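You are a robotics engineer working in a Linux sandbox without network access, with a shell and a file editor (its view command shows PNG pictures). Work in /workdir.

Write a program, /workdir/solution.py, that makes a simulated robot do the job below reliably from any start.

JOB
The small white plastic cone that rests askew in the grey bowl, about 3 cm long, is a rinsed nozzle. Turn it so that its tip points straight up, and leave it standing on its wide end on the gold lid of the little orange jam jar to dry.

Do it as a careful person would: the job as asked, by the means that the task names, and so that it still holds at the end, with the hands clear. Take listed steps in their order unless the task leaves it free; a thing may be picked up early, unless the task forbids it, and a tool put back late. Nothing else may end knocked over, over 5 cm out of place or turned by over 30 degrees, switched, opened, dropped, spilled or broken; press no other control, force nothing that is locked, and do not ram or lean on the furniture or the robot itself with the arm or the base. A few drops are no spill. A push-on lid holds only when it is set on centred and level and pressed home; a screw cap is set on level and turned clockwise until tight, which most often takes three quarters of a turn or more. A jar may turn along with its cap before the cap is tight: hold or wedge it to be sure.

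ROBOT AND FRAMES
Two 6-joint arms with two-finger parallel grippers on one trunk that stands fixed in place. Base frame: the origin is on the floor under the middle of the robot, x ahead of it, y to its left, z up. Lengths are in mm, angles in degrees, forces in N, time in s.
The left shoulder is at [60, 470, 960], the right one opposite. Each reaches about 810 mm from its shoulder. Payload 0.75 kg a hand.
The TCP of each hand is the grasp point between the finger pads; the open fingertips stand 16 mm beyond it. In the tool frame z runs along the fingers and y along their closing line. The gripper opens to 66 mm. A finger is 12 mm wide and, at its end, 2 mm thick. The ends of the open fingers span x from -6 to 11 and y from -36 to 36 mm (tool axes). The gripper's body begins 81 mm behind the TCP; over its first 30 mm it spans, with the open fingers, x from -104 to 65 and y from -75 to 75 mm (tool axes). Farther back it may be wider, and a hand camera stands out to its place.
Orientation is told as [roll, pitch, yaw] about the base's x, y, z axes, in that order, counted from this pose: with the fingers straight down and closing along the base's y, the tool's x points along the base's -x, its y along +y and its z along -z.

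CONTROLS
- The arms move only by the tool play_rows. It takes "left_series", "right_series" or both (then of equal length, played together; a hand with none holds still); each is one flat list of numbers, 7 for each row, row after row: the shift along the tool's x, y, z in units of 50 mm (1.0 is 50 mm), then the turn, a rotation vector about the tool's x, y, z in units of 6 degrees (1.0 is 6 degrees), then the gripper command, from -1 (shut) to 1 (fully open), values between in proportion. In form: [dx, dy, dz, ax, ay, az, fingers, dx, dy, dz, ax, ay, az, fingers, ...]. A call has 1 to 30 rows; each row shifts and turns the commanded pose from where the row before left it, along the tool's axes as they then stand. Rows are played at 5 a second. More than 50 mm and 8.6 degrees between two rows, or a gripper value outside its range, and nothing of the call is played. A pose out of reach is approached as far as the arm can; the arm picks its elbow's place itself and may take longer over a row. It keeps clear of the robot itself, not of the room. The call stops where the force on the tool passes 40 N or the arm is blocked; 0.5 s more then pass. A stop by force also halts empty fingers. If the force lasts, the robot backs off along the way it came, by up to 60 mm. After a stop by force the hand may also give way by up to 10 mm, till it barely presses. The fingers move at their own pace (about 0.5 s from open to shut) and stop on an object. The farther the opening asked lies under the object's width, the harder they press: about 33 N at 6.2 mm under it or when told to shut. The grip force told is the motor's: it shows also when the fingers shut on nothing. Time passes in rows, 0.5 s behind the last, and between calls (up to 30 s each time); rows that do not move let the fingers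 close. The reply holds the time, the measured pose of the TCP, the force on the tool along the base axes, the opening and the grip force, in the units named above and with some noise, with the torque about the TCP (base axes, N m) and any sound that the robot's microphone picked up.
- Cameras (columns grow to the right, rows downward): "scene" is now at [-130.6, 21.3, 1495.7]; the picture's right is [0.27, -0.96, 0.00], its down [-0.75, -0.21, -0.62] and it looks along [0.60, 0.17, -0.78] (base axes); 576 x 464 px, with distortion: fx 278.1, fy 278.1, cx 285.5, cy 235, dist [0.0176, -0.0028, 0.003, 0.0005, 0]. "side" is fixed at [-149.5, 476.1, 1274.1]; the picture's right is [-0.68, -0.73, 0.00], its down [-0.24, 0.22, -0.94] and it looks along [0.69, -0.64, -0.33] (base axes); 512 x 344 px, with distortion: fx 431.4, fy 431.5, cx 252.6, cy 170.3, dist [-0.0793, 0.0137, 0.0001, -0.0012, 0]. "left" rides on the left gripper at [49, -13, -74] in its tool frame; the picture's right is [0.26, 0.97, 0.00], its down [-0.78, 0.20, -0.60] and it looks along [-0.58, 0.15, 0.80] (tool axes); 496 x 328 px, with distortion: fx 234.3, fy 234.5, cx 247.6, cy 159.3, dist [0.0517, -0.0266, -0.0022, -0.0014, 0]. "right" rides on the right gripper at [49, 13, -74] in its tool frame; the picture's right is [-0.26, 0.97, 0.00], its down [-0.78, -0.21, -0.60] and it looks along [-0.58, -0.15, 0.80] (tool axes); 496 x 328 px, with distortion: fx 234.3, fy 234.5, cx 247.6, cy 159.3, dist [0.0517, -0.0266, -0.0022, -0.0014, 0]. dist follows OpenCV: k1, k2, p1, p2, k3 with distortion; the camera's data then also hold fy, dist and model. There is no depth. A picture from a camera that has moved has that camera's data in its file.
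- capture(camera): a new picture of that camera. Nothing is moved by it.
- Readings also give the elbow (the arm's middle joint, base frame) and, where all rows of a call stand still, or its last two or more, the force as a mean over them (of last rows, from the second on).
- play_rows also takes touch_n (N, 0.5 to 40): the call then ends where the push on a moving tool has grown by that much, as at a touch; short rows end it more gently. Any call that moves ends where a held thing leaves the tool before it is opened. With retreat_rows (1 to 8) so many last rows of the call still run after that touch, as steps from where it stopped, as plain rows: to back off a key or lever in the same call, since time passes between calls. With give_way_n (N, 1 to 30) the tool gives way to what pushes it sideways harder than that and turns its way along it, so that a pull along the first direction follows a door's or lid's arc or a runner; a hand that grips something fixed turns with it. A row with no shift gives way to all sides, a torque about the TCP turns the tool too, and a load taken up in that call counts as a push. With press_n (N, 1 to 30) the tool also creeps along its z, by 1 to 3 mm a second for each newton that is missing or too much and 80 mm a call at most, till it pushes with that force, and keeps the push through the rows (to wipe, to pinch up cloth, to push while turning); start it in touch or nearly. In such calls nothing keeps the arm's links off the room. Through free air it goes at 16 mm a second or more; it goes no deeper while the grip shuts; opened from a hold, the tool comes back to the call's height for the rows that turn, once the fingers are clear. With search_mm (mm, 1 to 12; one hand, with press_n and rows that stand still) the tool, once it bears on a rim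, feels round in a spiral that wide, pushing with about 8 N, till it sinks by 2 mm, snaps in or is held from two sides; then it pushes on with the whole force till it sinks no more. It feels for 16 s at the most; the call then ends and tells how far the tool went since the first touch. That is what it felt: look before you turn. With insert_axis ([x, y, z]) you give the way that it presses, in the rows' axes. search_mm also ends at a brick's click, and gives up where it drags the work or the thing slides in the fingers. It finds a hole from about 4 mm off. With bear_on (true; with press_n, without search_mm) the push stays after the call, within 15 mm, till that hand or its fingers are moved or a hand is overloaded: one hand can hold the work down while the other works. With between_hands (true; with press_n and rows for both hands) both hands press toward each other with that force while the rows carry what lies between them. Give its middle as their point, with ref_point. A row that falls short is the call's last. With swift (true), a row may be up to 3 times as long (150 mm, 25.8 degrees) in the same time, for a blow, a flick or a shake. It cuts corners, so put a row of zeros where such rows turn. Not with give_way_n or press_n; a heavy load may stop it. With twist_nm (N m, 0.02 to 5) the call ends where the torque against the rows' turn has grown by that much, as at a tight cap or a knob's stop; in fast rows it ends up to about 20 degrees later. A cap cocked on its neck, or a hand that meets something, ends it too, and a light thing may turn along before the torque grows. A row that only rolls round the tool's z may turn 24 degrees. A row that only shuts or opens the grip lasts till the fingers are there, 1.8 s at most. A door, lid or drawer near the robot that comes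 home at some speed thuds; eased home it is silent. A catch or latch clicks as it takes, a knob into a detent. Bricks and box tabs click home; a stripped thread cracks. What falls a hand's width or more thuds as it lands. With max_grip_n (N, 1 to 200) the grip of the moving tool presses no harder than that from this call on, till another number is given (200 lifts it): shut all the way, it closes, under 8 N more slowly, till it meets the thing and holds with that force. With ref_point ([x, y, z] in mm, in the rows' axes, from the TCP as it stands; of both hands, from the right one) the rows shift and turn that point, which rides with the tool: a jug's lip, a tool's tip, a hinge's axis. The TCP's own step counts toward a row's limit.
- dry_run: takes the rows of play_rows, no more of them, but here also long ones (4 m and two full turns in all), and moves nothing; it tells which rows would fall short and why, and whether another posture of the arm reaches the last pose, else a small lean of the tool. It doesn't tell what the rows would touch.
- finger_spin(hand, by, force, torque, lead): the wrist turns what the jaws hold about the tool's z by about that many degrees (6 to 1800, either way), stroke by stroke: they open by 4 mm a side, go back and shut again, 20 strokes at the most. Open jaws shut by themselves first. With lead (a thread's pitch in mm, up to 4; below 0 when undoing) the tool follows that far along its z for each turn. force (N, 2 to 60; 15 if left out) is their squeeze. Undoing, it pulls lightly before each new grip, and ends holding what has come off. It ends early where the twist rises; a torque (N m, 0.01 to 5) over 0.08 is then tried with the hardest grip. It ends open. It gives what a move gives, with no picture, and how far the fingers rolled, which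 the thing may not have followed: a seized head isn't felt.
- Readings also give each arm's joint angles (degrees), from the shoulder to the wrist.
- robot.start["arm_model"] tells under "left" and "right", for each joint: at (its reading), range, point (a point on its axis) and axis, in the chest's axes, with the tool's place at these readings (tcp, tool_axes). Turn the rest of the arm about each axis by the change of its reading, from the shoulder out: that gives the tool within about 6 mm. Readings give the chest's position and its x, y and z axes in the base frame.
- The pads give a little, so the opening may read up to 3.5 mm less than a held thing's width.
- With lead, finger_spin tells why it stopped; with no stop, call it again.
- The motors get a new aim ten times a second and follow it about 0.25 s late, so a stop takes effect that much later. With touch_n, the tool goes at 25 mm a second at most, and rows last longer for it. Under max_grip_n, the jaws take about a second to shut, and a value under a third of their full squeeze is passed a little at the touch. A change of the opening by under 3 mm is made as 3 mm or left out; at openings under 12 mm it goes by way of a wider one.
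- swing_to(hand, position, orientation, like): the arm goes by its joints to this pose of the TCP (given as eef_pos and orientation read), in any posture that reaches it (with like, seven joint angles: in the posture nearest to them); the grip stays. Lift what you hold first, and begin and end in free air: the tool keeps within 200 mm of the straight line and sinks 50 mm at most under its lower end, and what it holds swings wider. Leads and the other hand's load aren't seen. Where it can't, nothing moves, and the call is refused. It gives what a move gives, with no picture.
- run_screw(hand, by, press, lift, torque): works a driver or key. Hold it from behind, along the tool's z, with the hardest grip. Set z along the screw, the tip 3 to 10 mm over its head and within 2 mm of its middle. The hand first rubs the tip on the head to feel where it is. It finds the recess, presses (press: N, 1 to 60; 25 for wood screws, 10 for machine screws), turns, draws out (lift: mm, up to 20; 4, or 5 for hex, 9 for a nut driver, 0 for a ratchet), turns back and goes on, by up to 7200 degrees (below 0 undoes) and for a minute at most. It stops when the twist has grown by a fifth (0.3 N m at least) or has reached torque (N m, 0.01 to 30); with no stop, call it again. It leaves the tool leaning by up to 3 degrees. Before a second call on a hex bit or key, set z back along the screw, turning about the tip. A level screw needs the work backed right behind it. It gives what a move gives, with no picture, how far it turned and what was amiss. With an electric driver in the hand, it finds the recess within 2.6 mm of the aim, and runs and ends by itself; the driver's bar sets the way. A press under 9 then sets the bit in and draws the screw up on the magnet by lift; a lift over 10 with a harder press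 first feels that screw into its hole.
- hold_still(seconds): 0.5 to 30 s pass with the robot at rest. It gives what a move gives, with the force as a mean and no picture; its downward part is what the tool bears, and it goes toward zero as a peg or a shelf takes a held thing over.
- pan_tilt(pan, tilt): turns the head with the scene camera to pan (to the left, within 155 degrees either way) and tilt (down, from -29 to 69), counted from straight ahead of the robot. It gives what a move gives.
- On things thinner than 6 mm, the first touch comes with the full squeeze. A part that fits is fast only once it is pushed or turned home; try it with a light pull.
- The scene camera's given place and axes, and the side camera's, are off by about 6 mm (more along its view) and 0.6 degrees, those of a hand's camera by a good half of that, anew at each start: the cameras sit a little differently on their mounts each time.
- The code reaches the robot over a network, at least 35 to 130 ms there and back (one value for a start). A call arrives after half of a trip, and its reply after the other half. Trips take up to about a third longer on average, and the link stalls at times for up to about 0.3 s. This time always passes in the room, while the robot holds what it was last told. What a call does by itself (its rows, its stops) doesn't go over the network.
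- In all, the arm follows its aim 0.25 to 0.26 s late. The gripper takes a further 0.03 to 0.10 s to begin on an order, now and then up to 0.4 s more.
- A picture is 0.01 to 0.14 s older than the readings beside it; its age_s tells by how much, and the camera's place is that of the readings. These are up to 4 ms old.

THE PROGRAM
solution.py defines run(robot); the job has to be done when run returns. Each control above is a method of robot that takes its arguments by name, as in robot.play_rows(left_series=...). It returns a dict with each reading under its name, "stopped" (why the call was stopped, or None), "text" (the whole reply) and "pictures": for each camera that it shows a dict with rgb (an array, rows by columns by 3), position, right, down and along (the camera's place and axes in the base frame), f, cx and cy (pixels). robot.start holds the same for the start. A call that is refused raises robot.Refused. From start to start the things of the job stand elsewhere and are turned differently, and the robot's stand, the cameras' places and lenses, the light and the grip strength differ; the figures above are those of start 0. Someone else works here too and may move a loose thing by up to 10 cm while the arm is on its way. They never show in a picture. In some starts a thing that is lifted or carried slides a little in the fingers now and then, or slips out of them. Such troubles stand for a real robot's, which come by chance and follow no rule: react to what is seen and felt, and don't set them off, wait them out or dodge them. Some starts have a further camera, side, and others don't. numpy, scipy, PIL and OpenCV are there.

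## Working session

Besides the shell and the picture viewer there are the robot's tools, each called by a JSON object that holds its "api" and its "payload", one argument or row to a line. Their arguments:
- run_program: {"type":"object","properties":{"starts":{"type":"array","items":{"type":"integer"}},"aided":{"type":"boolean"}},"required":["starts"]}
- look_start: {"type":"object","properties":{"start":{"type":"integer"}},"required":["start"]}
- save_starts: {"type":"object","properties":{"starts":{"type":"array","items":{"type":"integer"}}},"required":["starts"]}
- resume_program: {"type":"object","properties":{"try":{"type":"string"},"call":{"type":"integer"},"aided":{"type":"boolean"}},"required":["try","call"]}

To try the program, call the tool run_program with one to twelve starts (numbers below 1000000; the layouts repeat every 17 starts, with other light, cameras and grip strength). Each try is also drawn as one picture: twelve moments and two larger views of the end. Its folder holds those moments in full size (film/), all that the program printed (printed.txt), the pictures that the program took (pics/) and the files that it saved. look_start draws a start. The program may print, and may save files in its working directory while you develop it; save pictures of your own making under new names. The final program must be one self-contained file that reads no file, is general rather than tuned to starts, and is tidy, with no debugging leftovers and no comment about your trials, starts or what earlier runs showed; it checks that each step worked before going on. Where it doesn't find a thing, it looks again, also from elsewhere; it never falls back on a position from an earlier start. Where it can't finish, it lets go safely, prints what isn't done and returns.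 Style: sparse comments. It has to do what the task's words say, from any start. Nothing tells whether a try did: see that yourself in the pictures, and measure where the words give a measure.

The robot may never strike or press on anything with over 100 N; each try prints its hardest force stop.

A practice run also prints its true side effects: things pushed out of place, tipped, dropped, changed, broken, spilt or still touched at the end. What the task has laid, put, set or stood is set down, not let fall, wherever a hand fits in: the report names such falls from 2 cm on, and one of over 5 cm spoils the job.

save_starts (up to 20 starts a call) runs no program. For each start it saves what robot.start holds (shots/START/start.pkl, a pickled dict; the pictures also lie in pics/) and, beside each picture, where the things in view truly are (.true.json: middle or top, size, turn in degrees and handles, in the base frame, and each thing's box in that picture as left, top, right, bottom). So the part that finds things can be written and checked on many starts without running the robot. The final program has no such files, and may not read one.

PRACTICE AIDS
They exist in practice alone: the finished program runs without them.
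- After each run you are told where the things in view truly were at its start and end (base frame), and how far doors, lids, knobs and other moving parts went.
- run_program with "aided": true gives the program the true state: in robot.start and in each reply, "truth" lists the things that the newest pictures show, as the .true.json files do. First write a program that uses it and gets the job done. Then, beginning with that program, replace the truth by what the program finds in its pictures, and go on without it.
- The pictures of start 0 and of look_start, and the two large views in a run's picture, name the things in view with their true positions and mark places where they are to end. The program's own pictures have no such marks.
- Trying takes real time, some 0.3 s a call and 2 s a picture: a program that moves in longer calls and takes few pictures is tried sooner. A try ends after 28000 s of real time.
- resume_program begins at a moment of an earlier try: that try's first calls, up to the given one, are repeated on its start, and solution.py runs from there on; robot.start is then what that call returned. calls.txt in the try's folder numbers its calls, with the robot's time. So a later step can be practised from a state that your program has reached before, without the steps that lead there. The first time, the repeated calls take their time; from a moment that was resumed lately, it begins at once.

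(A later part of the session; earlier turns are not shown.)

View /workdir/pics/m.png

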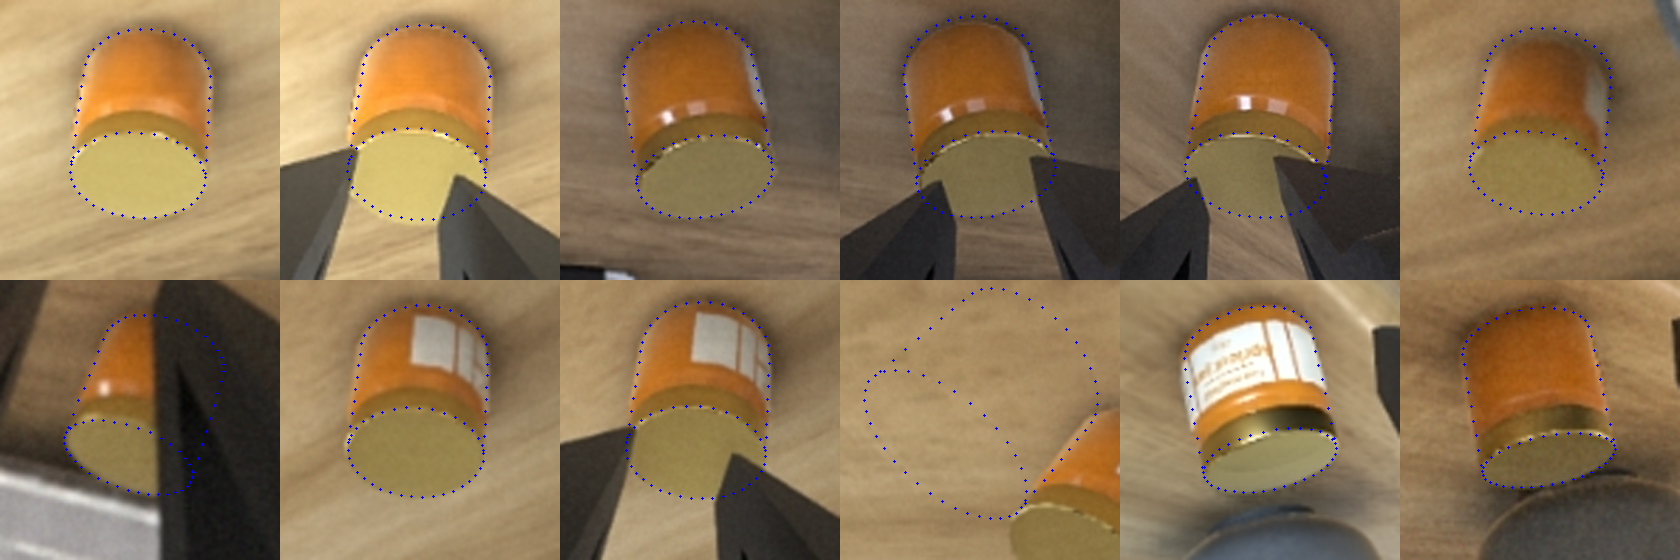

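```bash
cd /workdir && ls && cat src/a_geo.py && cat src/b_vis.py
```

```text
dev.py
geo.py
mont.py
pics
runs
shots
solution.py
src
start0
t1.py
t2.py
t3.py
t4.py
t5.py
t6.py
t7.py
vis.py
"""Takes the nozzle out of the bowl and stands it, tip up, on the lid of the jam jar."""
import copy

import cv2
import numpy as np
from scipy.ndimage import map_coordinates
from scipy.optimize import least_squares
from scipy.spatial.transform import Rotation

UP = np.array([0.0, 0.0, 1.0])
TOOL_DOWN = np.diag([-1.0, 1.0, -1.0])


class Trouble(Exception):
    """A step did not work; the job starts over from a fresh look."""


def unit(v):
    v = np.asarray(v, float)
    return v / np.maximum(np.linalg.norm(v, axis=-1, keepdims=True), 1e-9)


def length(v):
    return float(np.linalg.norm(v))


def turn(rotvec):
    return cv2.Rodrigues(np.asarray(rotvec, float))[0]


def turn_of(matrix):
    return Rotation.from_matrix(matrix).as_rotvec()


def angle(a, b):
    return float(np.degrees(np.arccos(np.clip(unit(a) @ unit(b), -1, 1))))


def align(a, b):
    """The shortest turn that takes direction a to direction b."""
    return turn(unit(np.cross(a, b)) * np.radians(angle(a, b)))


def circle(n):
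    a = np.arange(n) * 2 * np.pi / n
    return np.c_[np.cos(a), np.sin(a), np.zeros(n)]


def grid(*axes):
    return np.stack(np.meshgrid(*axes, indexing="ij"), -1).reshape(-1, len(axes))


def span(half, step):
    return np.arange(-round(half / step), round(half / step) + 1) * step


class Pose:
    def __init__(self, p=(0, 0, 0), R=np.eye(3)):
        self.p, self.R = np.array(p, float), np.array(R, float)

    def __call__(self, points):
        return np.asarray(points) @ self.R.T + self.p

    def __matmul__(self, other):
        return Pose(self(other.p), self.R @ other.R)

    def inverse(self):
        return Pose(-self.R.T @ self.p, self.R.T)

    def shifted(self, by):
        return Pose(self.p + by, self.R)


# Sizes of the things (mm). Profiles are (height, radius) pairs along the axis.
COUNTER = 850.0
NOZZLE = np.array([[0, 9.0], [8, 9.0], [28, 3.0]])
JAR = np.array([[-41, 21.0], [0, 20.5]])
BOWL_INSIDE = np.array([[-51, 0], [-51, 21], [-46, 38.5], [-39.5, 48], [-30, 55], [-16, 60], [0, 65]])
JAR_HEIGHT, RIM_HEIGHT, RIM_RADIUS = 43.0, 58.0, 65.0

# A finger in the tool frame, as sections: z, least x, greatest x, thickness.
FINGER = np.array([[16, -2, 8, 1.8], [0, -7.3, 11.2, 8.6], [-34, -20, 25, 24], [-45, -25, 28, 25], [-62, -25, 26, 25]])
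PAD = np.array([3.0, 0.0, 16.0])


def sample(image, uv):
    uv = np.asarray(uv, np.float32)
    flat = uv.reshape(-1, 2)
    flat = np.pad(flat, ((0, -len(flat) % 1024), (0, 0))).reshape(-1, 1024, 2)
    values = cv2.remap(image, flat, None, cv2.INTER_LINEAR, borderValue=np.nan)
    return values.ravel()[:uv.size // 2].reshape(uv.shape[:-1])


class View:
    """A picture with its camera. free is 1 where nothing of the hand hides the view."""

    def __init__(self, picture):
        axes = np.array([picture["right"], picture["down"], picture["along"]]).T
        self.camera = Pose(picture["position"], Rotation.from_matrix(axes).as_matrix())
        self.focal = np.array([picture["f"], picture.get("fy", picture["f"])])
        self.centre = np.array([picture["cx"], picture["cy"]])
        self.dist = np.array(picture.get("dist", np.zeros(5)), float)
        self.rgb = np.asarray(picture["rgb"], np.float32)
        smooth = cv2.GaussianBlur(self.rgb, (0, 0), 0.7)
        self.light = smooth.mean(2)
        self.grey = np.log(self.light + 8)
        red, green, blue = np.log(smooth + 10).transpose(2, 0, 1)
        self.yellow, self.red = green - blue, red - green
        self.free = np.ones_like(self.light)
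        self.tool = None
        self.maps = {}

    def within(self, frame):
        """The same view, told in another frame."""
        view = copy.copy(self)
        view.camera = frame.inverse() @ self.camera
        view.tool = frame.inverse() @ self.tool
        view.maps = {}
        return view

    def project(self, points):
        q = (np.asarray(points) - self.camera.p) @ self.camera.R
        z = np.maximum(q[..., 2], 1)
        x, y = q[..., 0] / z, q[..., 1] / z
        k1, k2, p1, p2, k3 = self.dist
        r = np.minimum(x * x + y * y, 2.2)
        return np.stack([x * k + 2 * p1 * x * y + p2 * (r + 2 * x * x),
                         y * k + p1 * (r + 2 * y * y) + 2 * p2 * x * y], -1) * self.focal + self.centre

    def at(self, image, points):
        """The image's values at points in space; nan where they are hidden or outside the picture."""
        return sample(np.where(self.free > 0, image, np.float32(np.nan)), self.project(points))

    def region(self, points, grow=0):
        mask = np.zeros(self.light.shape, np.uint8)
        hull = cv2.convexHull(np.clip(self.project(points), -2000, 2000).round().astype(np.int32))
        cv2.fillConvexPoly(mask, hull, 1)
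        change = cv2.dilate if grow > 0 else cv2.erode
        return change(mask, cv2.getStructuringElement(cv2.MORPH_ELLIPSE, (2 * abs(grow) + 1,) * 2)).astype(np.float32)

    def edge_maps(self, coarse):
        """Strength (0 to 1) of sharp edges of either sign, one map for each of 12 directions, stacked."""
        if not self.maps:
            logs = np.log(self.rgb + 10)
            grey, yellow = np.log(self.rgb.mean(2) + 10), logs[..., :2].mean(2) - logs[..., 2]
            y, x = np.mgrid[-6:7, -6:7]
            maps = []
            for a in np.arange(12) * np.pi / 12:
                t, n = x * np.cos(a) + y * np.sin(a), y * np.cos(a) - x * np.sin(a)
                near, wide = (n * np.exp(-n * n / (2 * s * s) - t * t / 8) for s in (0.9, 2.2))
                kernel = near / np.sum(near * n) - 0.8 * wide / np.sum(wide * n)
                kernel /= kernel[n > 0].sum()
                maps.append(np.hypot(cv2.filter2D(grey, -1, kernel), 0.35 * cv2.filter2D(yellow, -1, kernel)))
            maps = np.array(maps)
            floor = 3 * np.median(maps[:, self.free > 0]) + 0.01 if self.free.any() else 1
            maps = (maps - 0.5 * np.roll(maps, 6, 0)).clip(0) / (maps + floor) * self.free
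            self.maps[False] = np.vstack(maps).astype(np.float32)
            self.maps[True] = cv2.blur(cv2.dilate(self.maps[False], np.ones((3, 3))), (3, 3))
        return self.maps[coarse]


def find_steps(view, uv, normal, reach):
    """Along each normal, the place where the picture steps most steeply from light to dark."""
    offsets = np.arange(-reach - 1, reach + 1.01, 0.5)
    profile = sample(view.light, uv[:, None] + offsets[:, None] * normal[:, None])
    fall = np.nan_to_num(profile[:, :-2] - profile[:, 2:])
    k, i = np.clip(fall.argmax(1), 1, fall.shape[1] - 2), np.arange(len(uv))
    a, b, c = fall[i, k - 1], fall[i, k], fall[i, k + 1]
    best = offsets[k + 1] + 0.25 * np.clip((a - c) / (a - 2 * b + c - 1e-6), -1, 1)
    return uv + best[:, None] * normal, (b > 4) & (np.nan_to_num(sample(view.free, uv)) > 0.99)


def fit_edges(view, model, x, spread, reaches):
    """Fits model(x) -> (points, tangents), light on its left, to the picture. Gives x and the count that fits."""
    first = np.array(x, float)
    for reach in reaches:
        points, tangents = model(x)
        uv = view.project(points)
        t = unit(view.project(points + 0.1 * tangents) - uv)
        normal = np.c_[-t[:, 1], t[:, 0]]
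        found, ok = find_steps(view, uv, normal, reach)

        def misfit(y):
            return np.r_[np.sum((view.project(model(y)[0]) - found) * normal, 1)[ok], 0.3 * (y - first) / spread]

        x = least_squares(misfit, x, loss="cauchy", f_scale=0.5, x_scale=spread, max_nfev=20).x
    return x, int(np.sum(np.abs(misfit(x)[:ok.sum()]) < 0.8))


def finger_corners(width, side):
    return np.array([[x, side * (width / 2 + y), z] for z, low, high, thick in FINGER
                     for x in (low, high) for y in (0, thick)])


def camera_shift(view, width):
    """How far a hand's camera sits from where it is said to, judged by the fingertips; None if they don't show."""
    edges = np.array([[[11.2, 8.6, 0], [7.9, 1.8, 16]], [[7.9, 0, 16], [-2, 0, 16]], [[-2, 0, 16], [-7.3, 1.35, 0]]])
    along = np.linspace(0.15, 0.85, 8)[:, None]
    points = np.vstack([(a + along * (b - a) + [0, width / 2, 0]) * [1, s, 1] for s in (-1, 1) for a, b in edges])
    tangents = np.vstack([np.tile(unit(a - b) * [s, 1, s], (8, 1)) for s in (-1, 1) for a, b in edges])
    view = view.within(view.tool)
    view.free = np.ones_like(view.light)
    shifts = grid(span(9, 0.75), span(8, 0.75), span(12, 1.5))
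    uv = view.project(points - shifts[:, None])
    t = unit(view.project(points + 0.1 * tangents) - view.project(points))
    normal = 1.8 * np.c_[-t[:, 1], t[:, 0]]
    score = np.nan_to_num(sample(view.grey, uv - normal) - sample(view.grey, uv + normal)).clip(-0.6, 0.6).mean(1)
    shift, count = fit_edges(view, lambda x: (points - x, tangents), shifts[score.argmax()], np.full(3, 5.0), (3, 2, 2))
    return shift if count >= 40 else None


def find_rim(view, guess, search):
    """The pose of the bowl's rim near a guess of it, or None."""
    ring = circle(120)

    def model(x):
        rim = Pose(guess.p + x[:3], turn([x[3], x[4], 0]) @ guess.R)
        return rim(ring * RIM_RADIUS), np.cross(UP, ring) @ rim.R.T

    points, outward = model(np.zeros(5))[0][::2], 1.5 * ring[::2] @ guess.R.T
    shifts = grid(span(search, 2), span(search, 2), span(min(search, 12), 3))
    step = view.at(view.grey, shifts[:, None] + points - outward) - view.at(view.grey, shifts[:, None] + points + outward)
    shift = shifts[np.nan_to_num(step).clip(-0.4, 0.4).sum(1).argmax()]
    tilt = np.radians(3 if search > 20 else 0.5)
    x, count = fit_edges(view, model, np.r_[shift, 0, 0], np.array([20, 20, 20, tilt, tilt]), (5, 3, 2, 2))
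    shown = np.isfinite(view.at(view.grey, model(x)[0])).sum()
    if count < max(25, 0.6 * shown):
        return None
    return Pose(guess.p + x[:3], turn([x[3], x[4], 0]) @ guess.R)


def outline(profile, eye, base, axis):
    """Edges that a turned shape shows to an eye, for many poses at once: points, tangents and weights."""
    along = np.sum((eye - base) * axis, 1, keepdims=True)
    across = eye - base - along * axis
    far = np.linalg.norm(across, axis=1, keepdims=True) + 1e-9
    frame = np.stack([across / far, np.cross(axis, across / far), axis], 1)
    heights, radii = profile.T
    slopes = np.diff(radii) / np.diff(heights)
    h = heights[0] + (np.arange(8) + 0.5) / 8 * np.ptp(heights)
    r, slope = np.interp(h, heights, radii), slopes[np.searchsorted(heights, h) - 1]
    c = (r + slope * (along - h)) / far
    s = np.sqrt(np.clip(1 - c * c, 0, 1))
    parts = [(np.stack([r * c, side * r * s, h + 0 * c], -1), np.stack([slope * c, side * slope * s, 1 + 0 * c], -1),
              (s > 0.2) * np.ptp(heights) / 8) for side in (-1, 1)]
    for end, facing in ((0, along < heights[0]), (-1, along > heights[-1])):
        ring = circle(int(8 + 1.4 * radii[end]))
        shown = facing | (far * ring[:, 0] > radii[end] + slopes[end] * (along - heights[end]))
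        each = np.ones((len(base), 1, 1))
        parts.append((each * (ring * radii[end] + heights[end] * UP), each * np.cross(UP, ring), shown * 3.0))
    points, tangents, weights = (np.concatenate(p, 1) for p in zip(*parts))
    return base[:, None] + points @ frame, tangents @ frame, weights


def outline_score(views, profile, base, axis, coarse=False):
    """How much of the shape's outline the views bear out, from 0 to 1, for each pose."""
    total = 0
    for view in views:
        points, tangents, weights = outline(profile, view.camera.p, base, axis)
        uv = view.project(points)
        t = view.project(points + 0.1 * tangents) - uv
        shown = np.nan_to_num(sample(view.free, uv))
        uv[..., 1] += np.round(np.arctan2(t[..., 1], t[..., 0]) * 12 / np.pi) % 12 * view.free.shape[0]
        found = np.nan_to_num(sample(view.edge_maps(coarse), uv)) * (shown > 0)
        total = total + np.sum(weights * (found + 0.15 * (1 - shown)), 1) / weights.sum(1)
    return total / len(views)


def maximise(score, spread, rounds=9):
    """Cross-entropy search about zero; score(samples, coarse) rates many samples at once."""
    random = np.random.default_rng(0)
    mean, root = np.zeros(len(spread)), np.diag(spread)
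    for i in range(rounds):
        samples = mean + random.standard_normal((260, len(spread))) @ root.T
        best = samples[np.argsort(-score(samples, i < 2))[:26]]
        root = np.linalg.cholesky(0.9 * np.cov(best.T) + 0.2 * root @ root.T + 1e-9 * np.eye(len(spread)))
        mean = best.mean(0)
    return mean, float(score(mean[None], False)[0])


def refine_nozzle(views, nozzle, shift, tilt, firm=0.0):
    """Fits the nozzle's pose (origin on the wide end, z to the tip) about a guess. Gives it and its score."""
    spread = np.r_[np.broadcast_to(shift, 3), np.radians(np.broadcast_to(tilt, 2))]

    def poses(x):
        axis = unit(np.c_[x[:, 3:], np.ones(len(x))]) @ nozzle.R.T
        return nozzle(x[:, :3] + 12 * UP) - 12 * axis, axis

    def score(x, coarse):
        return outline_score(views, NOZZLE, *poses(x), coarse) - firm * np.sum((x / spread) ** 2, 1)

    base, axis = poses(maximise(score, spread)[0][None])
    return Pose(base[0], align(nozzle.R[:, 2], axis[0]) @ nozzle.R), float(outline_score(views, NOZZLE, base, axis)[0])


def bowl_floor(xy):
    """Points and normals of the bowl's inside under xy, in the frame of its rim."""
    r = np.linalg.norm(xy, axis=-1, keepdims=True)
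    inner, outer = (np.interp(r + d, BOWL_INSIDE[:, 1], BOWL_INSIDE[:, 0]) for d in (-8, 8))
    normal = unit(np.concatenate([-unit(xy) * (outer - inner) / 16, np.ones_like(r)], -1))
    return np.concatenate([xy, (inner + outer) / 2], -1), normal


def search_nozzle(views, floor, spots):
    """Tries the nozzle standing and lying on a floor at each spot. Gives the best pose and its score."""
    base, axis = floor(spots)
    headings = np.tile(circle(20)[:, :2], (len(spots[::2]), 1))
    middles = np.repeat(spots[::2], 20, 0)
    (wide, n0), (tip, n1) = floor(middles - 12 * headings), floor(middles + 15 * headings)
    fits = []
    for base, axis in ((base, axis), (wide + 9 * n0, unit(tip + 3 * n1 - wide - 9 * n0))):
        score = outline_score(views, NOZZLE, base, axis, True)
        for _ in range(3):
            k = score.argmax()
            fits.append(refine_nozzle(views, Pose(base[k], align(UP, axis[k])), 1.5, 6))
            score[(np.linalg.norm(base - base[k], axis=1) < 6) & (axis @ axis[k] > 0.85)] = -1
    return max(fits, key=lambda fit: fit[1])


def mean_seen(values, least=0.3):
    """Mean over the last axis of what is not nan; nan where too little of it is seen."""
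    count = np.isfinite(values).sum(-1)
    return np.where(count >= least * values.shape[-1], np.nansum(values, -1) / np.maximum(count, 1), np.nan)


def rate_lids(view, places):
    """How well each place suits the jar's lid: a gold disc, with the orange jar below it."""
    toward = unit((view.camera.p - places) * [1, 1, 0])
    frame = np.stack([toward, np.cross(UP, toward), np.broadcast_to(UP, toward.shape)], 1)
    ring = circle(16)
    top = places[:, None] + np.vstack([ring * 17, ring[::2] * 9]) @ frame
    around = places[:, None] + ring[4:13] * 28 @ frame
    wall = places[:, None] + np.vstack([ring[[-3, -2, -1, 0, 1, 2, 3]] * 20 - UP * h for h in (13, 22, 32)]) @ frame
    gold = view.yellow - 1.3 * view.red
    lead = [mean_seen(view.at(m, top)) - mean_seen(view.at(m, around)) for m in (gold, view.yellow)]
    uneven = mean_seen(np.abs(view.at(gold, top) - mean_seen(view.at(gold, top))[:, None]))
    orange = np.sort(np.nan_to_num(view.at(view.red, wall), nan=-1))[:, -4] - mean_seen(view.at(view.red, top))
    return np.nan_to_num(np.minimum(*lead) - uneven + orange.clip(-0.15, 0.15), nan=-1)


def rate_bowls(view, places):
    """How well each place suits the bowl's rim: light and colourless inside, dark at the edge, wood beyond."""
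    ring = circle(24)
    inside = places[:, None] + np.vstack([ring * 56, ring[::2] * 40, ring[::4] * 20])
    edge = np.fmin(*(view.at(view.grey, places[:, None] + ring * r) for r in (67, 71)))
    step = mean_seen((view.at(view.grey, inside[:, :24]) - edge).clip(-0.3, 0.3), 0.8)
    warmth = view.yellow + view.red
    warm = view.at(warmth, inside)
    beyond = mean_seen(view.at(warmth, places[:, None] + ring * 100)) - mean_seen(warm)
    rough = mean_seen(np.abs(view.at(view.grey - cv2.GaussianBlur(view.grey, (0, 0), 2), inside[:, 24:])))
    uneven = mean_seen(np.abs(warm - mean_seen(warm)[:, None]))
    return np.nan_to_num(step + beyond.clip(-0.2, 0.2) - 2 * rough - uneven, nan=-1)


def refine_jar(view, lid, shift):
    """Fits the jar's outline about a guess of its lid's pose. Gives the pose and its score."""
    frame = align(UP, lid.p - view.camera.p)

    def score(x, coarse):
        return outline_score([view], JAR, lid.p + x @ frame.T, np.tile(lid.R[:, 2], (len(x), 1)), coarse)

    x, found = maximise(score, np.array([shift, shift, 2 * shift]), 8)
    return lid.shifted(frame @ x), found
```

```bash
cd /workdir && cat src/c_arm.py && cat dev.py && cat solution.py | head -150
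```

```text
class Arm:
    """One arm: its kinematics, and moves that make up for the play that friction leaves in the joints."""

    JOINTS = [0, 1, 3, 4, 5, 6]

    def __init__(self, robot, side):
        self.robot, self.side = robot, side
        self.sign = 1 if side == "left" else -1
        model = robot.start["arm_model"][side]
        chest = Pose(robot.start["chest position"], np.array(robot.start["chest axes"]).T)
        self.zero = np.radians(model["at"])[self.JOINTS]
        self.limits = np.radians(model["range"])[self.JOINTS]
        self.points = chest(np.array(model["point"])[self.JOINTS])
        self.axes = unit(np.array(model["axis"])[self.JOINTS] @ chest.R.T)
        self.home = chest @ Pose(model["tcp"], Rotation.from_matrix(np.array(model["tool_axes"]).T).as_matrix())
        self.shoulder, elbow, wrist = self.points[[1, 2, 4]]
        self.stretch = length(elbow - self.shoulder) + length(wrist - elbow)
        self.wrist = self.home.inverse()(wrist)
        # Reading minus command of each joint after it has moved down (row 0) or up (row 1).
        self.lag = np.radians([[0.3, 1.4, 0.8, 0.3, 0.5, 0.4], [-0.1, -0.5, -0.6, -0.3, -0.4, -0.2]])
        self.q = self.zero
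        self.read(robot.start)
        self.aim, self.aim_q = self.pose, self.q
        self.opening = self.width
        self.camera_shift = None
        self.up = UP

    def forward(self, q):
        link, points, axes = Pose(), [], []
        for point, axis, by in zip(self.points, self.axes, q - self.zero):
            points.append(link(point))
            axes.append(link.R @ axis)
            R = turn(axis * by)
            link = link @ Pose(point - R @ point, R)
        tool = link @ self.home
        return tool, np.vstack([np.cross(axes, tool.p - points).T, 200 * np.array(axes).T])

    def solve(self, goal, q):
        for _ in range(40):
            tool, jacobian = self.forward(q)
            error = np.r_[goal.p - tool.p, 200 * turn_of(goal.R @ tool.R.T)]
            if length(error) < 0.02:
                return q
            step = np.linalg.solve(jacobian.T @ jacobian + 20 * np.eye(6), jacobian.T @ error)
            q = q + step * min(1, 0.5 / np.abs(step).max())
        return None

    def spare_reach(self, goal):
        return self.stretch - 12 - length(goal(self.wrist) - self.shoulder)

    def posture(self, goal):
        """Joint angles for a pose, elbow up and wrist unflipped, or None."""
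        if self.spare_reach(goal) < 0:
            return None
        out, was = goal(self.wrist) - self.shoulder, self.points[4] - self.shoulder
        waist = self.zero[0] + (np.arctan2(out[1], out[0]) - np.arctan2(was[1], was[0])) * self.axes[0, 2]
        q = np.r_[waist, np.radians([15, 85, 0, 60, 0])]
        tool, jacobian = self.forward(q)
        x = align(goal.R[:, 2], tool.R[:, 2]) @ goal.R[:, 0]
        q[5] = np.arctan2(np.cross(tool.R[:, 0], x) @ jacobian[3:, 5] / 200, tool.R[:, 0] @ x)
        q = self.solve(goal, q)
        if q is None:
            return None
        q = (q + np.pi) % (2 * np.pi) - np.pi
        inside = np.all(q > self.limits[:, 0] + 0.1) and np.all(q < self.limits[:, 1] - 0.1)
        return q if inside and np.radians(12) < q[4] < np.radians(112) and abs(q[3]) < np.radians(100) else None

    def read(self, reply):
        R = Rotation.from_euler("xyz", reply[self.side + "_orientation"], degrees=True).as_matrix()
        self.pose = Pose(reply[self.side + "_eef_pos"], R @ TOOL_DOWN)
        self.width = reply[self.side + "_gripper_width"]
        told = np.radians(reply[self.side + "_joint angles"])[self.JOINTS]
        self.q = self.solve(self.pose, told)
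        if self.q is None:
            self.q = told

    def play(self, poses, **options):
        rows = []
        for pose in poses:
            step = self.aim.inverse() @ pose
            rows.append([*step.p / 50, *np.degrees(turn_of(step.R)) / 6, np.clip(self.opening / 33 - 1, -1, 1)])
            self.aim = pose
        for first in range(0, len(rows), 30):
            series = [float(x) for row in rows[first:first + 30] for x in row]
            reply = self.robot.play_rows(**{self.side + "_series": series}, **options)
            self.read(reply)
            if reply["stopped"]:
                self.aim, self.aim_q = self.pose, self.q
                raise Trouble(f"the {self.side} arm was stopped: {reply['stopped']}")

    def move(self, goal, speed=30):
        """Goes to a pose by the joints, at about speed mm a row."""
        q = self.posture(goal)
        if q is None:
            raise Trouble(f"the {self.side} arm does not reach that far")
        start, travel = self.q, q - self.q
        moving, way = np.abs(travel) > np.radians(0.04), (travel > 0).astype(int)
        lag = np.where(moving, self.lag[way, range(6)], start - self.aim_q)
        tools = [self.forward(start + travel * t)[0] for t in np.linspace(0, 1, 9)]
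        rate = max(max(length(b.p - a.p) / speed, length(turn_of(a.R.T @ b.R)) / np.radians(speed / 5))
                   for a, b in zip(tools, tools[1:]))
        steps = np.linspace(0, 1, int(8 * rate) + 2)
        self.play([self.forward(start + travel * t - lag)[0] for t in [*steps, 1]])
        self.aim_q = q - lag
        found = self.q - self.aim_q
        if np.abs(found).max() > np.radians(4.5):
            self.aim, self.aim_q = self.pose, self.q
        else:
            self.lag[way[moving], np.flatnonzero(moving)] = found[moving]

    def settle(self, goal, within, speed=10):
        for _ in range(4):
            self.move(goal, speed)
            if length(self.pose.p - goal.p) < within:
                break

    def fingers(self, opening, **options):
        self.opening = opening
        self.play([self.aim] * (6 if options else 2), **options)
import glob,pickle,json,sys,time
for f in sorted(glob.glob('/workdir/src/[a-y]_*.py')): exec(compile(open(f).read(),f,'exec'))
np.set_printoptions(precision=1,suppress=True,linewidth=200)
def rpose(r,h): return Pose(r[h+'_eef_pos'],Rotation.from_euler('xyz',r[h+'_orientation'],degrees=True).as_matrix()@TOOL_DOWN)
def truth(r): return {t['name']:t for t in r.get('truth',[])}
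def mkview(pic,tool,w,shift=None):
    v=View(pic); v.tool=tool
    if shift is not None:
        v.camera=v.camera.shifted(tool.R@shift)
        for s in (-1,1): v.free=v.free*(1-v.region(tool(finger_corners(w,s)),2))
    return v
def draw(v,items,centre=None,half=25,size=260,stretch=True):
    if centre is None: k=size/v.rgb.shape[1]; o=np.zeros(2); im=cv2.resize(v.rgb,None,fx=k,fy=k,interpolation=cv2.INTER_CUBIC); stretch=False
    else:
        u=v.project(centre).round(); w=int(half*v.focal[0]/length(centre-v.camera.p)); k=size/(2*w+1); o=u-w
        im=cv2.resize(cv2.getRectSubPix(v.rgb,(2*w+1,2*w+1),tuple(map(float,u))),(size,size),interpolation=cv2.INTER_CUBIC)
    if stretch: lo,hi=np.percentile(im,[1,99.8]); im=(im-lo)/(hi-lo+1e-6)*255
    im=np.ascontiguousarray(im.clip(0,255).astype(np.uint8))
    for P,col in items:
        for q in (v.project(P)-o+.5)*k: cv2.circle(im,(int(q[0]),int(q[1])),1,col,-1)
    return im
def shape_pts(v,prof,pose):
    p,t,w=outline(prof,v.camera.p,pose.p[None],pose.R[:,2][None]); return p[w>0]
def save(tiles,cols,name='pics/m.png'):
    h=max(t.shape[0] for t in tiles);w=max(t.shape[1] for t in tiles)
    W=np.zeros((h*((len(tiles)+cols-1)//cols),w*cols,3),np.uint8)
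    for j,t in enumerate(tiles): W[j//cols*h:j//cols*h+t.shape[0],j%cols*w:j%cols*w+t.shape[1]]=t
    cv2.imwrite(name,W[...,::-1])
"""Takes the nozzle out of the bowl and stands it, tip up, on the lid of the jam jar."""
import copy

import cv2
import numpy as np
from scipy.ndimage import map_coordinates
from scipy.optimize import least_squares
from scipy.spatial.transform import Rotation

UP = np.array([0.0, 0.0, 1.0])
TOOL_DOWN = np.diag([-1.0, 1.0, -1.0])


class Trouble(Exception):
    """A step did not work; the job starts over from a fresh look."""


def unit(v):
    v = np.asarray(v, float)
    return v / np.maximum(np.linalg.norm(v, axis=-1, keepdims=True), 1e-9)


def length(v):
    return float(np.linalg.norm(v))


def turn(rotvec):
    return cv2.Rodrigues(np.asarray(rotvec, float))[0]


def turn_of(matrix):
    return Rotation.from_matrix(matrix).as_rotvec()


def angle(a, b):
    return float(np.degrees(np.arccos(np.clip(unit(a) @ unit(b), -1, 1))))


def align(a, b):
    """The shortest turn that takes direction a to direction b."""
    return turn(unit(np.cross(a, b)) * np.radians(angle(a, b)))


def circle(n):
    a = np.arange(n) * 2 * np.pi / n
    return np.c_[np.cos(a), np.sin(a), np.zeros(n)]


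def grid(*axes):
    return np.stack(np.meshgrid(*axes, indexing="ij"), -1).reshape(-1, len(axes))


def span(half, step):
    return np.arange(-round(half / step), round(half / step) + 1) * step


class Pose:
    def __init__(self, p=(0, 0, 0), R=np.eye(3)):
        self.p, self.R = np.array(p, float), np.array(R, float)

    def __call__(self, points):
        return np.asarray(points) @ self.R.T + self.p

    def __matmul__(self, other):
        return Pose(self(other.p), self.R @ other.R)

    def inverse(self):
        return Pose(-self.R.T @ self.p, self.R.T)

    def shifted(self, by):
        return Pose(self.p + by, self.R)


class Arm:
    """One arm: its kinematics, and moves that make up for the play that friction leaves in the joints."""

    JOINTS = [0, 1, 3, 4, 5, 6]

    def __init__(self, robot, side):
        self.robot, self.side = robot, side
        self.sign = 1 if side == "left" else -1
        model = robot.start["arm_model"][side]
        chest = Pose(robot.start["chest position"], np.array(robot.start["chest axes"]).T)
        self.zero = np.radians(model["at"])[self.JOINTS]
        self.limits = np.radians(model["range"])[self.JOINTS]
        self.points = chest(np.array(model["point"])[self.JOINTS])
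        self.axes = unit(np.array(model["axis"])[self.JOINTS] @ chest.R.T)
        self.home = chest @ Pose(model["tcp"], Rotation.from_matrix(np.array(model["tool_axes"]).T).as_matrix())
        self.shoulder, elbow, wrist = self.points[[1, 2, 4]]
        self.stretch = length(elbow - self.shoulder) + length(wrist - elbow)
        self.wrist = self.home.inverse()(wrist)
        # Reading minus command of each joint after it has moved down (row 0) or up (row 1).
        self.lag = np.radians([[0.3, 1.4, 0.8, 0.3, 0.5, 0.4], [-0.1, -0.5, -0.6, -0.3, -0.4, -0.2]])
        self.q = self.zero
        self.read(robot.start)
        self.aim, self.aim_q = self.pose, self.q
        self.opening = self.width
        self.camera_shift = None
        self.up = UP

    def forward(self, q):
        link, points, axes = Pose(), [], []
        for point, axis, by in zip(self.points, self.axes, q - self.zero):
            points.append(link(point))
            axes.append(link.R @ axis)
            R = turn(axis * by)
            link = link @ Pose(point - R @ point, R)
        tool = link @ self.home
        return tool, np.vstack([np.cross(axes, tool.p - points).T, 200 * np.array(axes).T])

    def solve(self, goal, q):
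        for _ in range(40):
            tool, jacobian = self.forward(q)
            error = np.r_[goal.p - tool.p, 200 * turn_of(goal.R @ tool.R.T)]
            if length(error) < 0.02:
                return q
            step = np.linalg.solve(jacobian.T @ jacobian + 20 * np.eye(6), jacobian.T @ error)
            q = q + step * min(1, 0.5 / np.abs(step).max())
        return None

    def spare_reach(self, goal):
        return self.stretch - 12 - length(goal(self.wrist) - self.shoulder)

    def posture(self, goal):
        """Joint angles for a pose, elbow up and wrist unflipped, or None."""
        if self.spare_reach(goal) < 0:
            return None
        out, was = goal(self.wrist) - self.shoulder, self.points[4] - self.shoulder
        waist = self.zero[0] + (np.arctan2(out[1], out[0]) - np.arctan2(was[1], was[0])) * self.axes[0, 2]
        q = np.r_[waist, np.radians([15, 85, 0, 60, 0])]
        tool, jacobian = self.forward(q)
        x = align(goal.R[:, 2], tool.R[:, 2]) @ goal.R[:, 0]
        q[5] = np.arctan2(np.cross(tool.R[:, 0], x) @ jacobian[3:, 5] / 200, tool.R[:, 0] @ x)
        q = self.solve(goal, q)
        if q is None:
            return None
        q = (q + np.pi) % (2 * np.pi) - np.pi
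        inside = np.all(q > self.limits[:, 0] + 0.1) and np.all(q < self.limits[:, 1] - 0.1)
        return q if inside and np.radians(12) < q[4] < np.radians(112) and abs(q[3]) < np.radians(100) else None

    def read(self, reply):
        R = Rotation.from_euler("xyz", reply[self.side + "_orientation"], degrees=True).as_matrix()
        self.pose = Pose(reply[self.side + "_eef_pos"], R @ TOOL_DOWN)
        self.width = reply[self.side + "_gripper_width"]
        told = np.radians(reply[self.side + "_joint angles"])[self.JOINTS]
        self.q = self.solve(self.pose, told)
        if self.q is None:
            self.q = told

    def play(self, poses, **options):
```

```bash
cd /workdir && sed -n 195,330p solution.py; ls runs; ls runs/004_start15; cat t7.py; cat t5.py
```

```text
    np.set_printoptions(precision=1,suppress=True,linewidth=200)
    s=robot.start
    T={t['name']:t for t in s['truth']}
    n=np.array(T['sealant nozzle']['centre'])
    A=Arm(robot,'left'); B=Arm(robot,'right')
    log=[]
    def ori(yaw,lean,roll=0): return turn(np.radians([0,0,yaw]))@turn(np.radians([0,-lean,0]))@turn(np.radians([0,0,roll]))@TOOL_DOWN
    def cap(a,*more):
        log.append((a.side,a.pose.p,a.pose.R,a.width,[robot.capture(camera=c) for c in (a.side,)+more]))
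    B.move(Pose([330,-450,1120],ori(0,0)))
    R=ori(-20,20)
    A.fingers(38)
    A.move(Pose(n+[0,0,110],R)); 
    rng=np.random.default_rng(1)
    g=n+[0,0,100.]
    for sc in (20,20,20,8,8,8,8,3,3,3,3,3,1.5,1.5,1.5,1.5):
        d=rng.uniform(-sc,sc,3); g=g+d
        A.move(Pose(g,R),10); print(d,A.pose.p-g,np.degrees(A.lag).ravel())
    a=unit([-.066,.27,.96]); b=n-14*a
    R=align(UP,a)@ori(15,25)
    G=Pose(b+a*5-R@[3,0,16],R)
    A.settle(G.shifted(-R[:,2]*40),1); cap(A)
    A.settle(G.shifted(-R[:,2]*20),1); cap(A)
    A.settle(G,1); cap(A); print(A.pose.p-G.p)
    A.fingers(0,max_grip_n=12); cap(A); print('w',A.width)
    A.move(G.shifted([0,0,70]),15); cap(A); print('w',A.width)
    A.move(Pose([330,60,1000],ori(-30,25))); cap(A)
    for yaw,dist in ((60,130),(60,260)):
        RB=ori(yaw,50); B.move(Pose(np.array([330,60,1000+(dist-130)*.5])-RB@[49,13,-74]-RB@unit([-.45,-.15,.88])*dist,RB)); cap(B,'side')
    A.move(Pose([330,60,1000],ori(-30,0,0))); cap(B)
    A.move(Pose([330,60,1000],ori(-30,0,90))); cap(B)
    print('w',A.width)
    pickle.dump((s,log),open('log.pkl','wb'))
002_start0
003_start1
003_start12
003_start15
003_start3
003_start4
003_start9
004_start15
calls.txt
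film
film.png
log.pkl
pics
printed.txt
solution.py
from dev import *
for st in range(17):
    s=pickle.load(open(f'shots/{st}/start.pkl','rb')); v=View(s['pictures']['scene'])
    T={t['name']:t for t in json.load(open(f'shots/{st}/pics/000_scene.true.json'))['things']}
    out=[st]; t=time.time()
    for name,z,f,stp in (('bowl',908,rate_bowls,5),('apricot jam jar',893,rate_lids,4)):
        P=grid(np.arange(200,720,stp),np.arange(-600,600,stp),[z]).astype(float); sc=f(v,P); k=sc.argmax()
        far=np.linalg.norm(P-P[k],axis=1)>60; k2=np.where(far,sc,-9).argmax()
        out+=[(P[k]-T[name]['centre'])[:2],'%.2f / %.2f'%(sc[k],sc[k2]),P[k2,:2].astype(int)]
    print(*out,'%.1fs'%(time.time()-t))
tiles=[]
for st,ks in ((1,(-3,-2)),(3,(-3,-2,-1)),(9,(-3,-1)),(15,(-3,-2,-1)),(4,(-3,)),(12,(-3,))):
    s,h,log=pickle.load(open(f'runs/003_start{st}/log.pkl','rb'))
    shift=camera_shift(mkview(log[2][3]['pictures'][h],rpose(log[2][2],h),0),66)
    for k in ks:
        r=log[k][2]; v=mkview(log[k][3]['pictures'][h],rpose(r,h),r[h+'_gripper_width'],shift)
        j=np.array(truth(log[k][3])['apricot jam jar']['centre'])+[0,0,21]
        P=j+grid(span(110,3),span(110,3),[-8,0,8]); sc=rate_lids(v,P); i=sc.argmax()
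        lid,q=refine_jar(v,Pose(P[i]),3)
        print(st,k,P[i]-j,'%.2f / %.2f'%(sc[i],sc[np.linalg.norm(P-P[i],axis=1)>50].max()),lid.p-j,'%.2f'%q)
        tiles.append(draw(v,[(shape_pts(v,JAR,lid),(0,0,255))],lid.p-15*UP,45,280,False))
save(tiles,6)
from dev import *
tiles=[];S={}
for st in (1,3,4,9,12,15):
    s,h,log=pickle.load(open(f'runs/003_start{st}/log.pkl','rb'))
    b=np.array(truth(s)['bowl']['centre'])+[0,0,26]
    sh=[camera_shift(mkview(log[k][3]['pictures'][h],rpose(log[k][2],h),0),log[k][2][h+'_gripper_width']) for k in (0,1,2,3,8)]
    print(st,sh); shift=np.median([x for x in sh if x is not None],0)
    V=[];rim=None
    for k in range(10):
        r=log[k][2]; v=mkview(log[k][3]['pictures'][h],rpose(r,h),r[h+'_gripper_width'],shift)
        rim=find_rim(v,Pose(b),30) if k<8 else find_rim(v,rim,8)
        if rim is None: print('norim',k); V.append(None); rim=Pose(b);continue
        if st in(15,3):print('  ',k,rim.p-b,np.degrees(turn_of(rim.R)))
        v=v.within(rim); v.free=v.free*v.region(circle(40)*RIM_RADIUS,-4); V.append(v)
    S[st]=V
    for ks in ((1,2,3),(2,3,4),(7,),(9,)):
        vs=[V[k] for k in ks if V[k]]
        if not vs: continue
        t=time.time(); sp=grid(span(44,2),span(44,2)); sp=sp[np.linalg.norm(sp,axis=1)<44]
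        n,sc=search_nozzle(vs,bowl_floor,sp)
        print('   ',ks,n.p,n(14*UP),np.degrees(n.R[:2,2]),'%.2f %.1fs'%(sc,time.time()-t))
        if len(ks)==1 or ks[0]==1:
          for v in vs: tiles.append(draw(v,[(shape_pts(v,NOZZLE,n),(255,0,0))],n(14*UP)))
    if st in (15,3): tiles.append(draw(V[9],[(V[9].tool(finger_corners(40,s)),(255,0,0)) for s in (-1,1)],size=260))
    else: tiles.append(tiles[-1]*0)
save(tiles,6)
```

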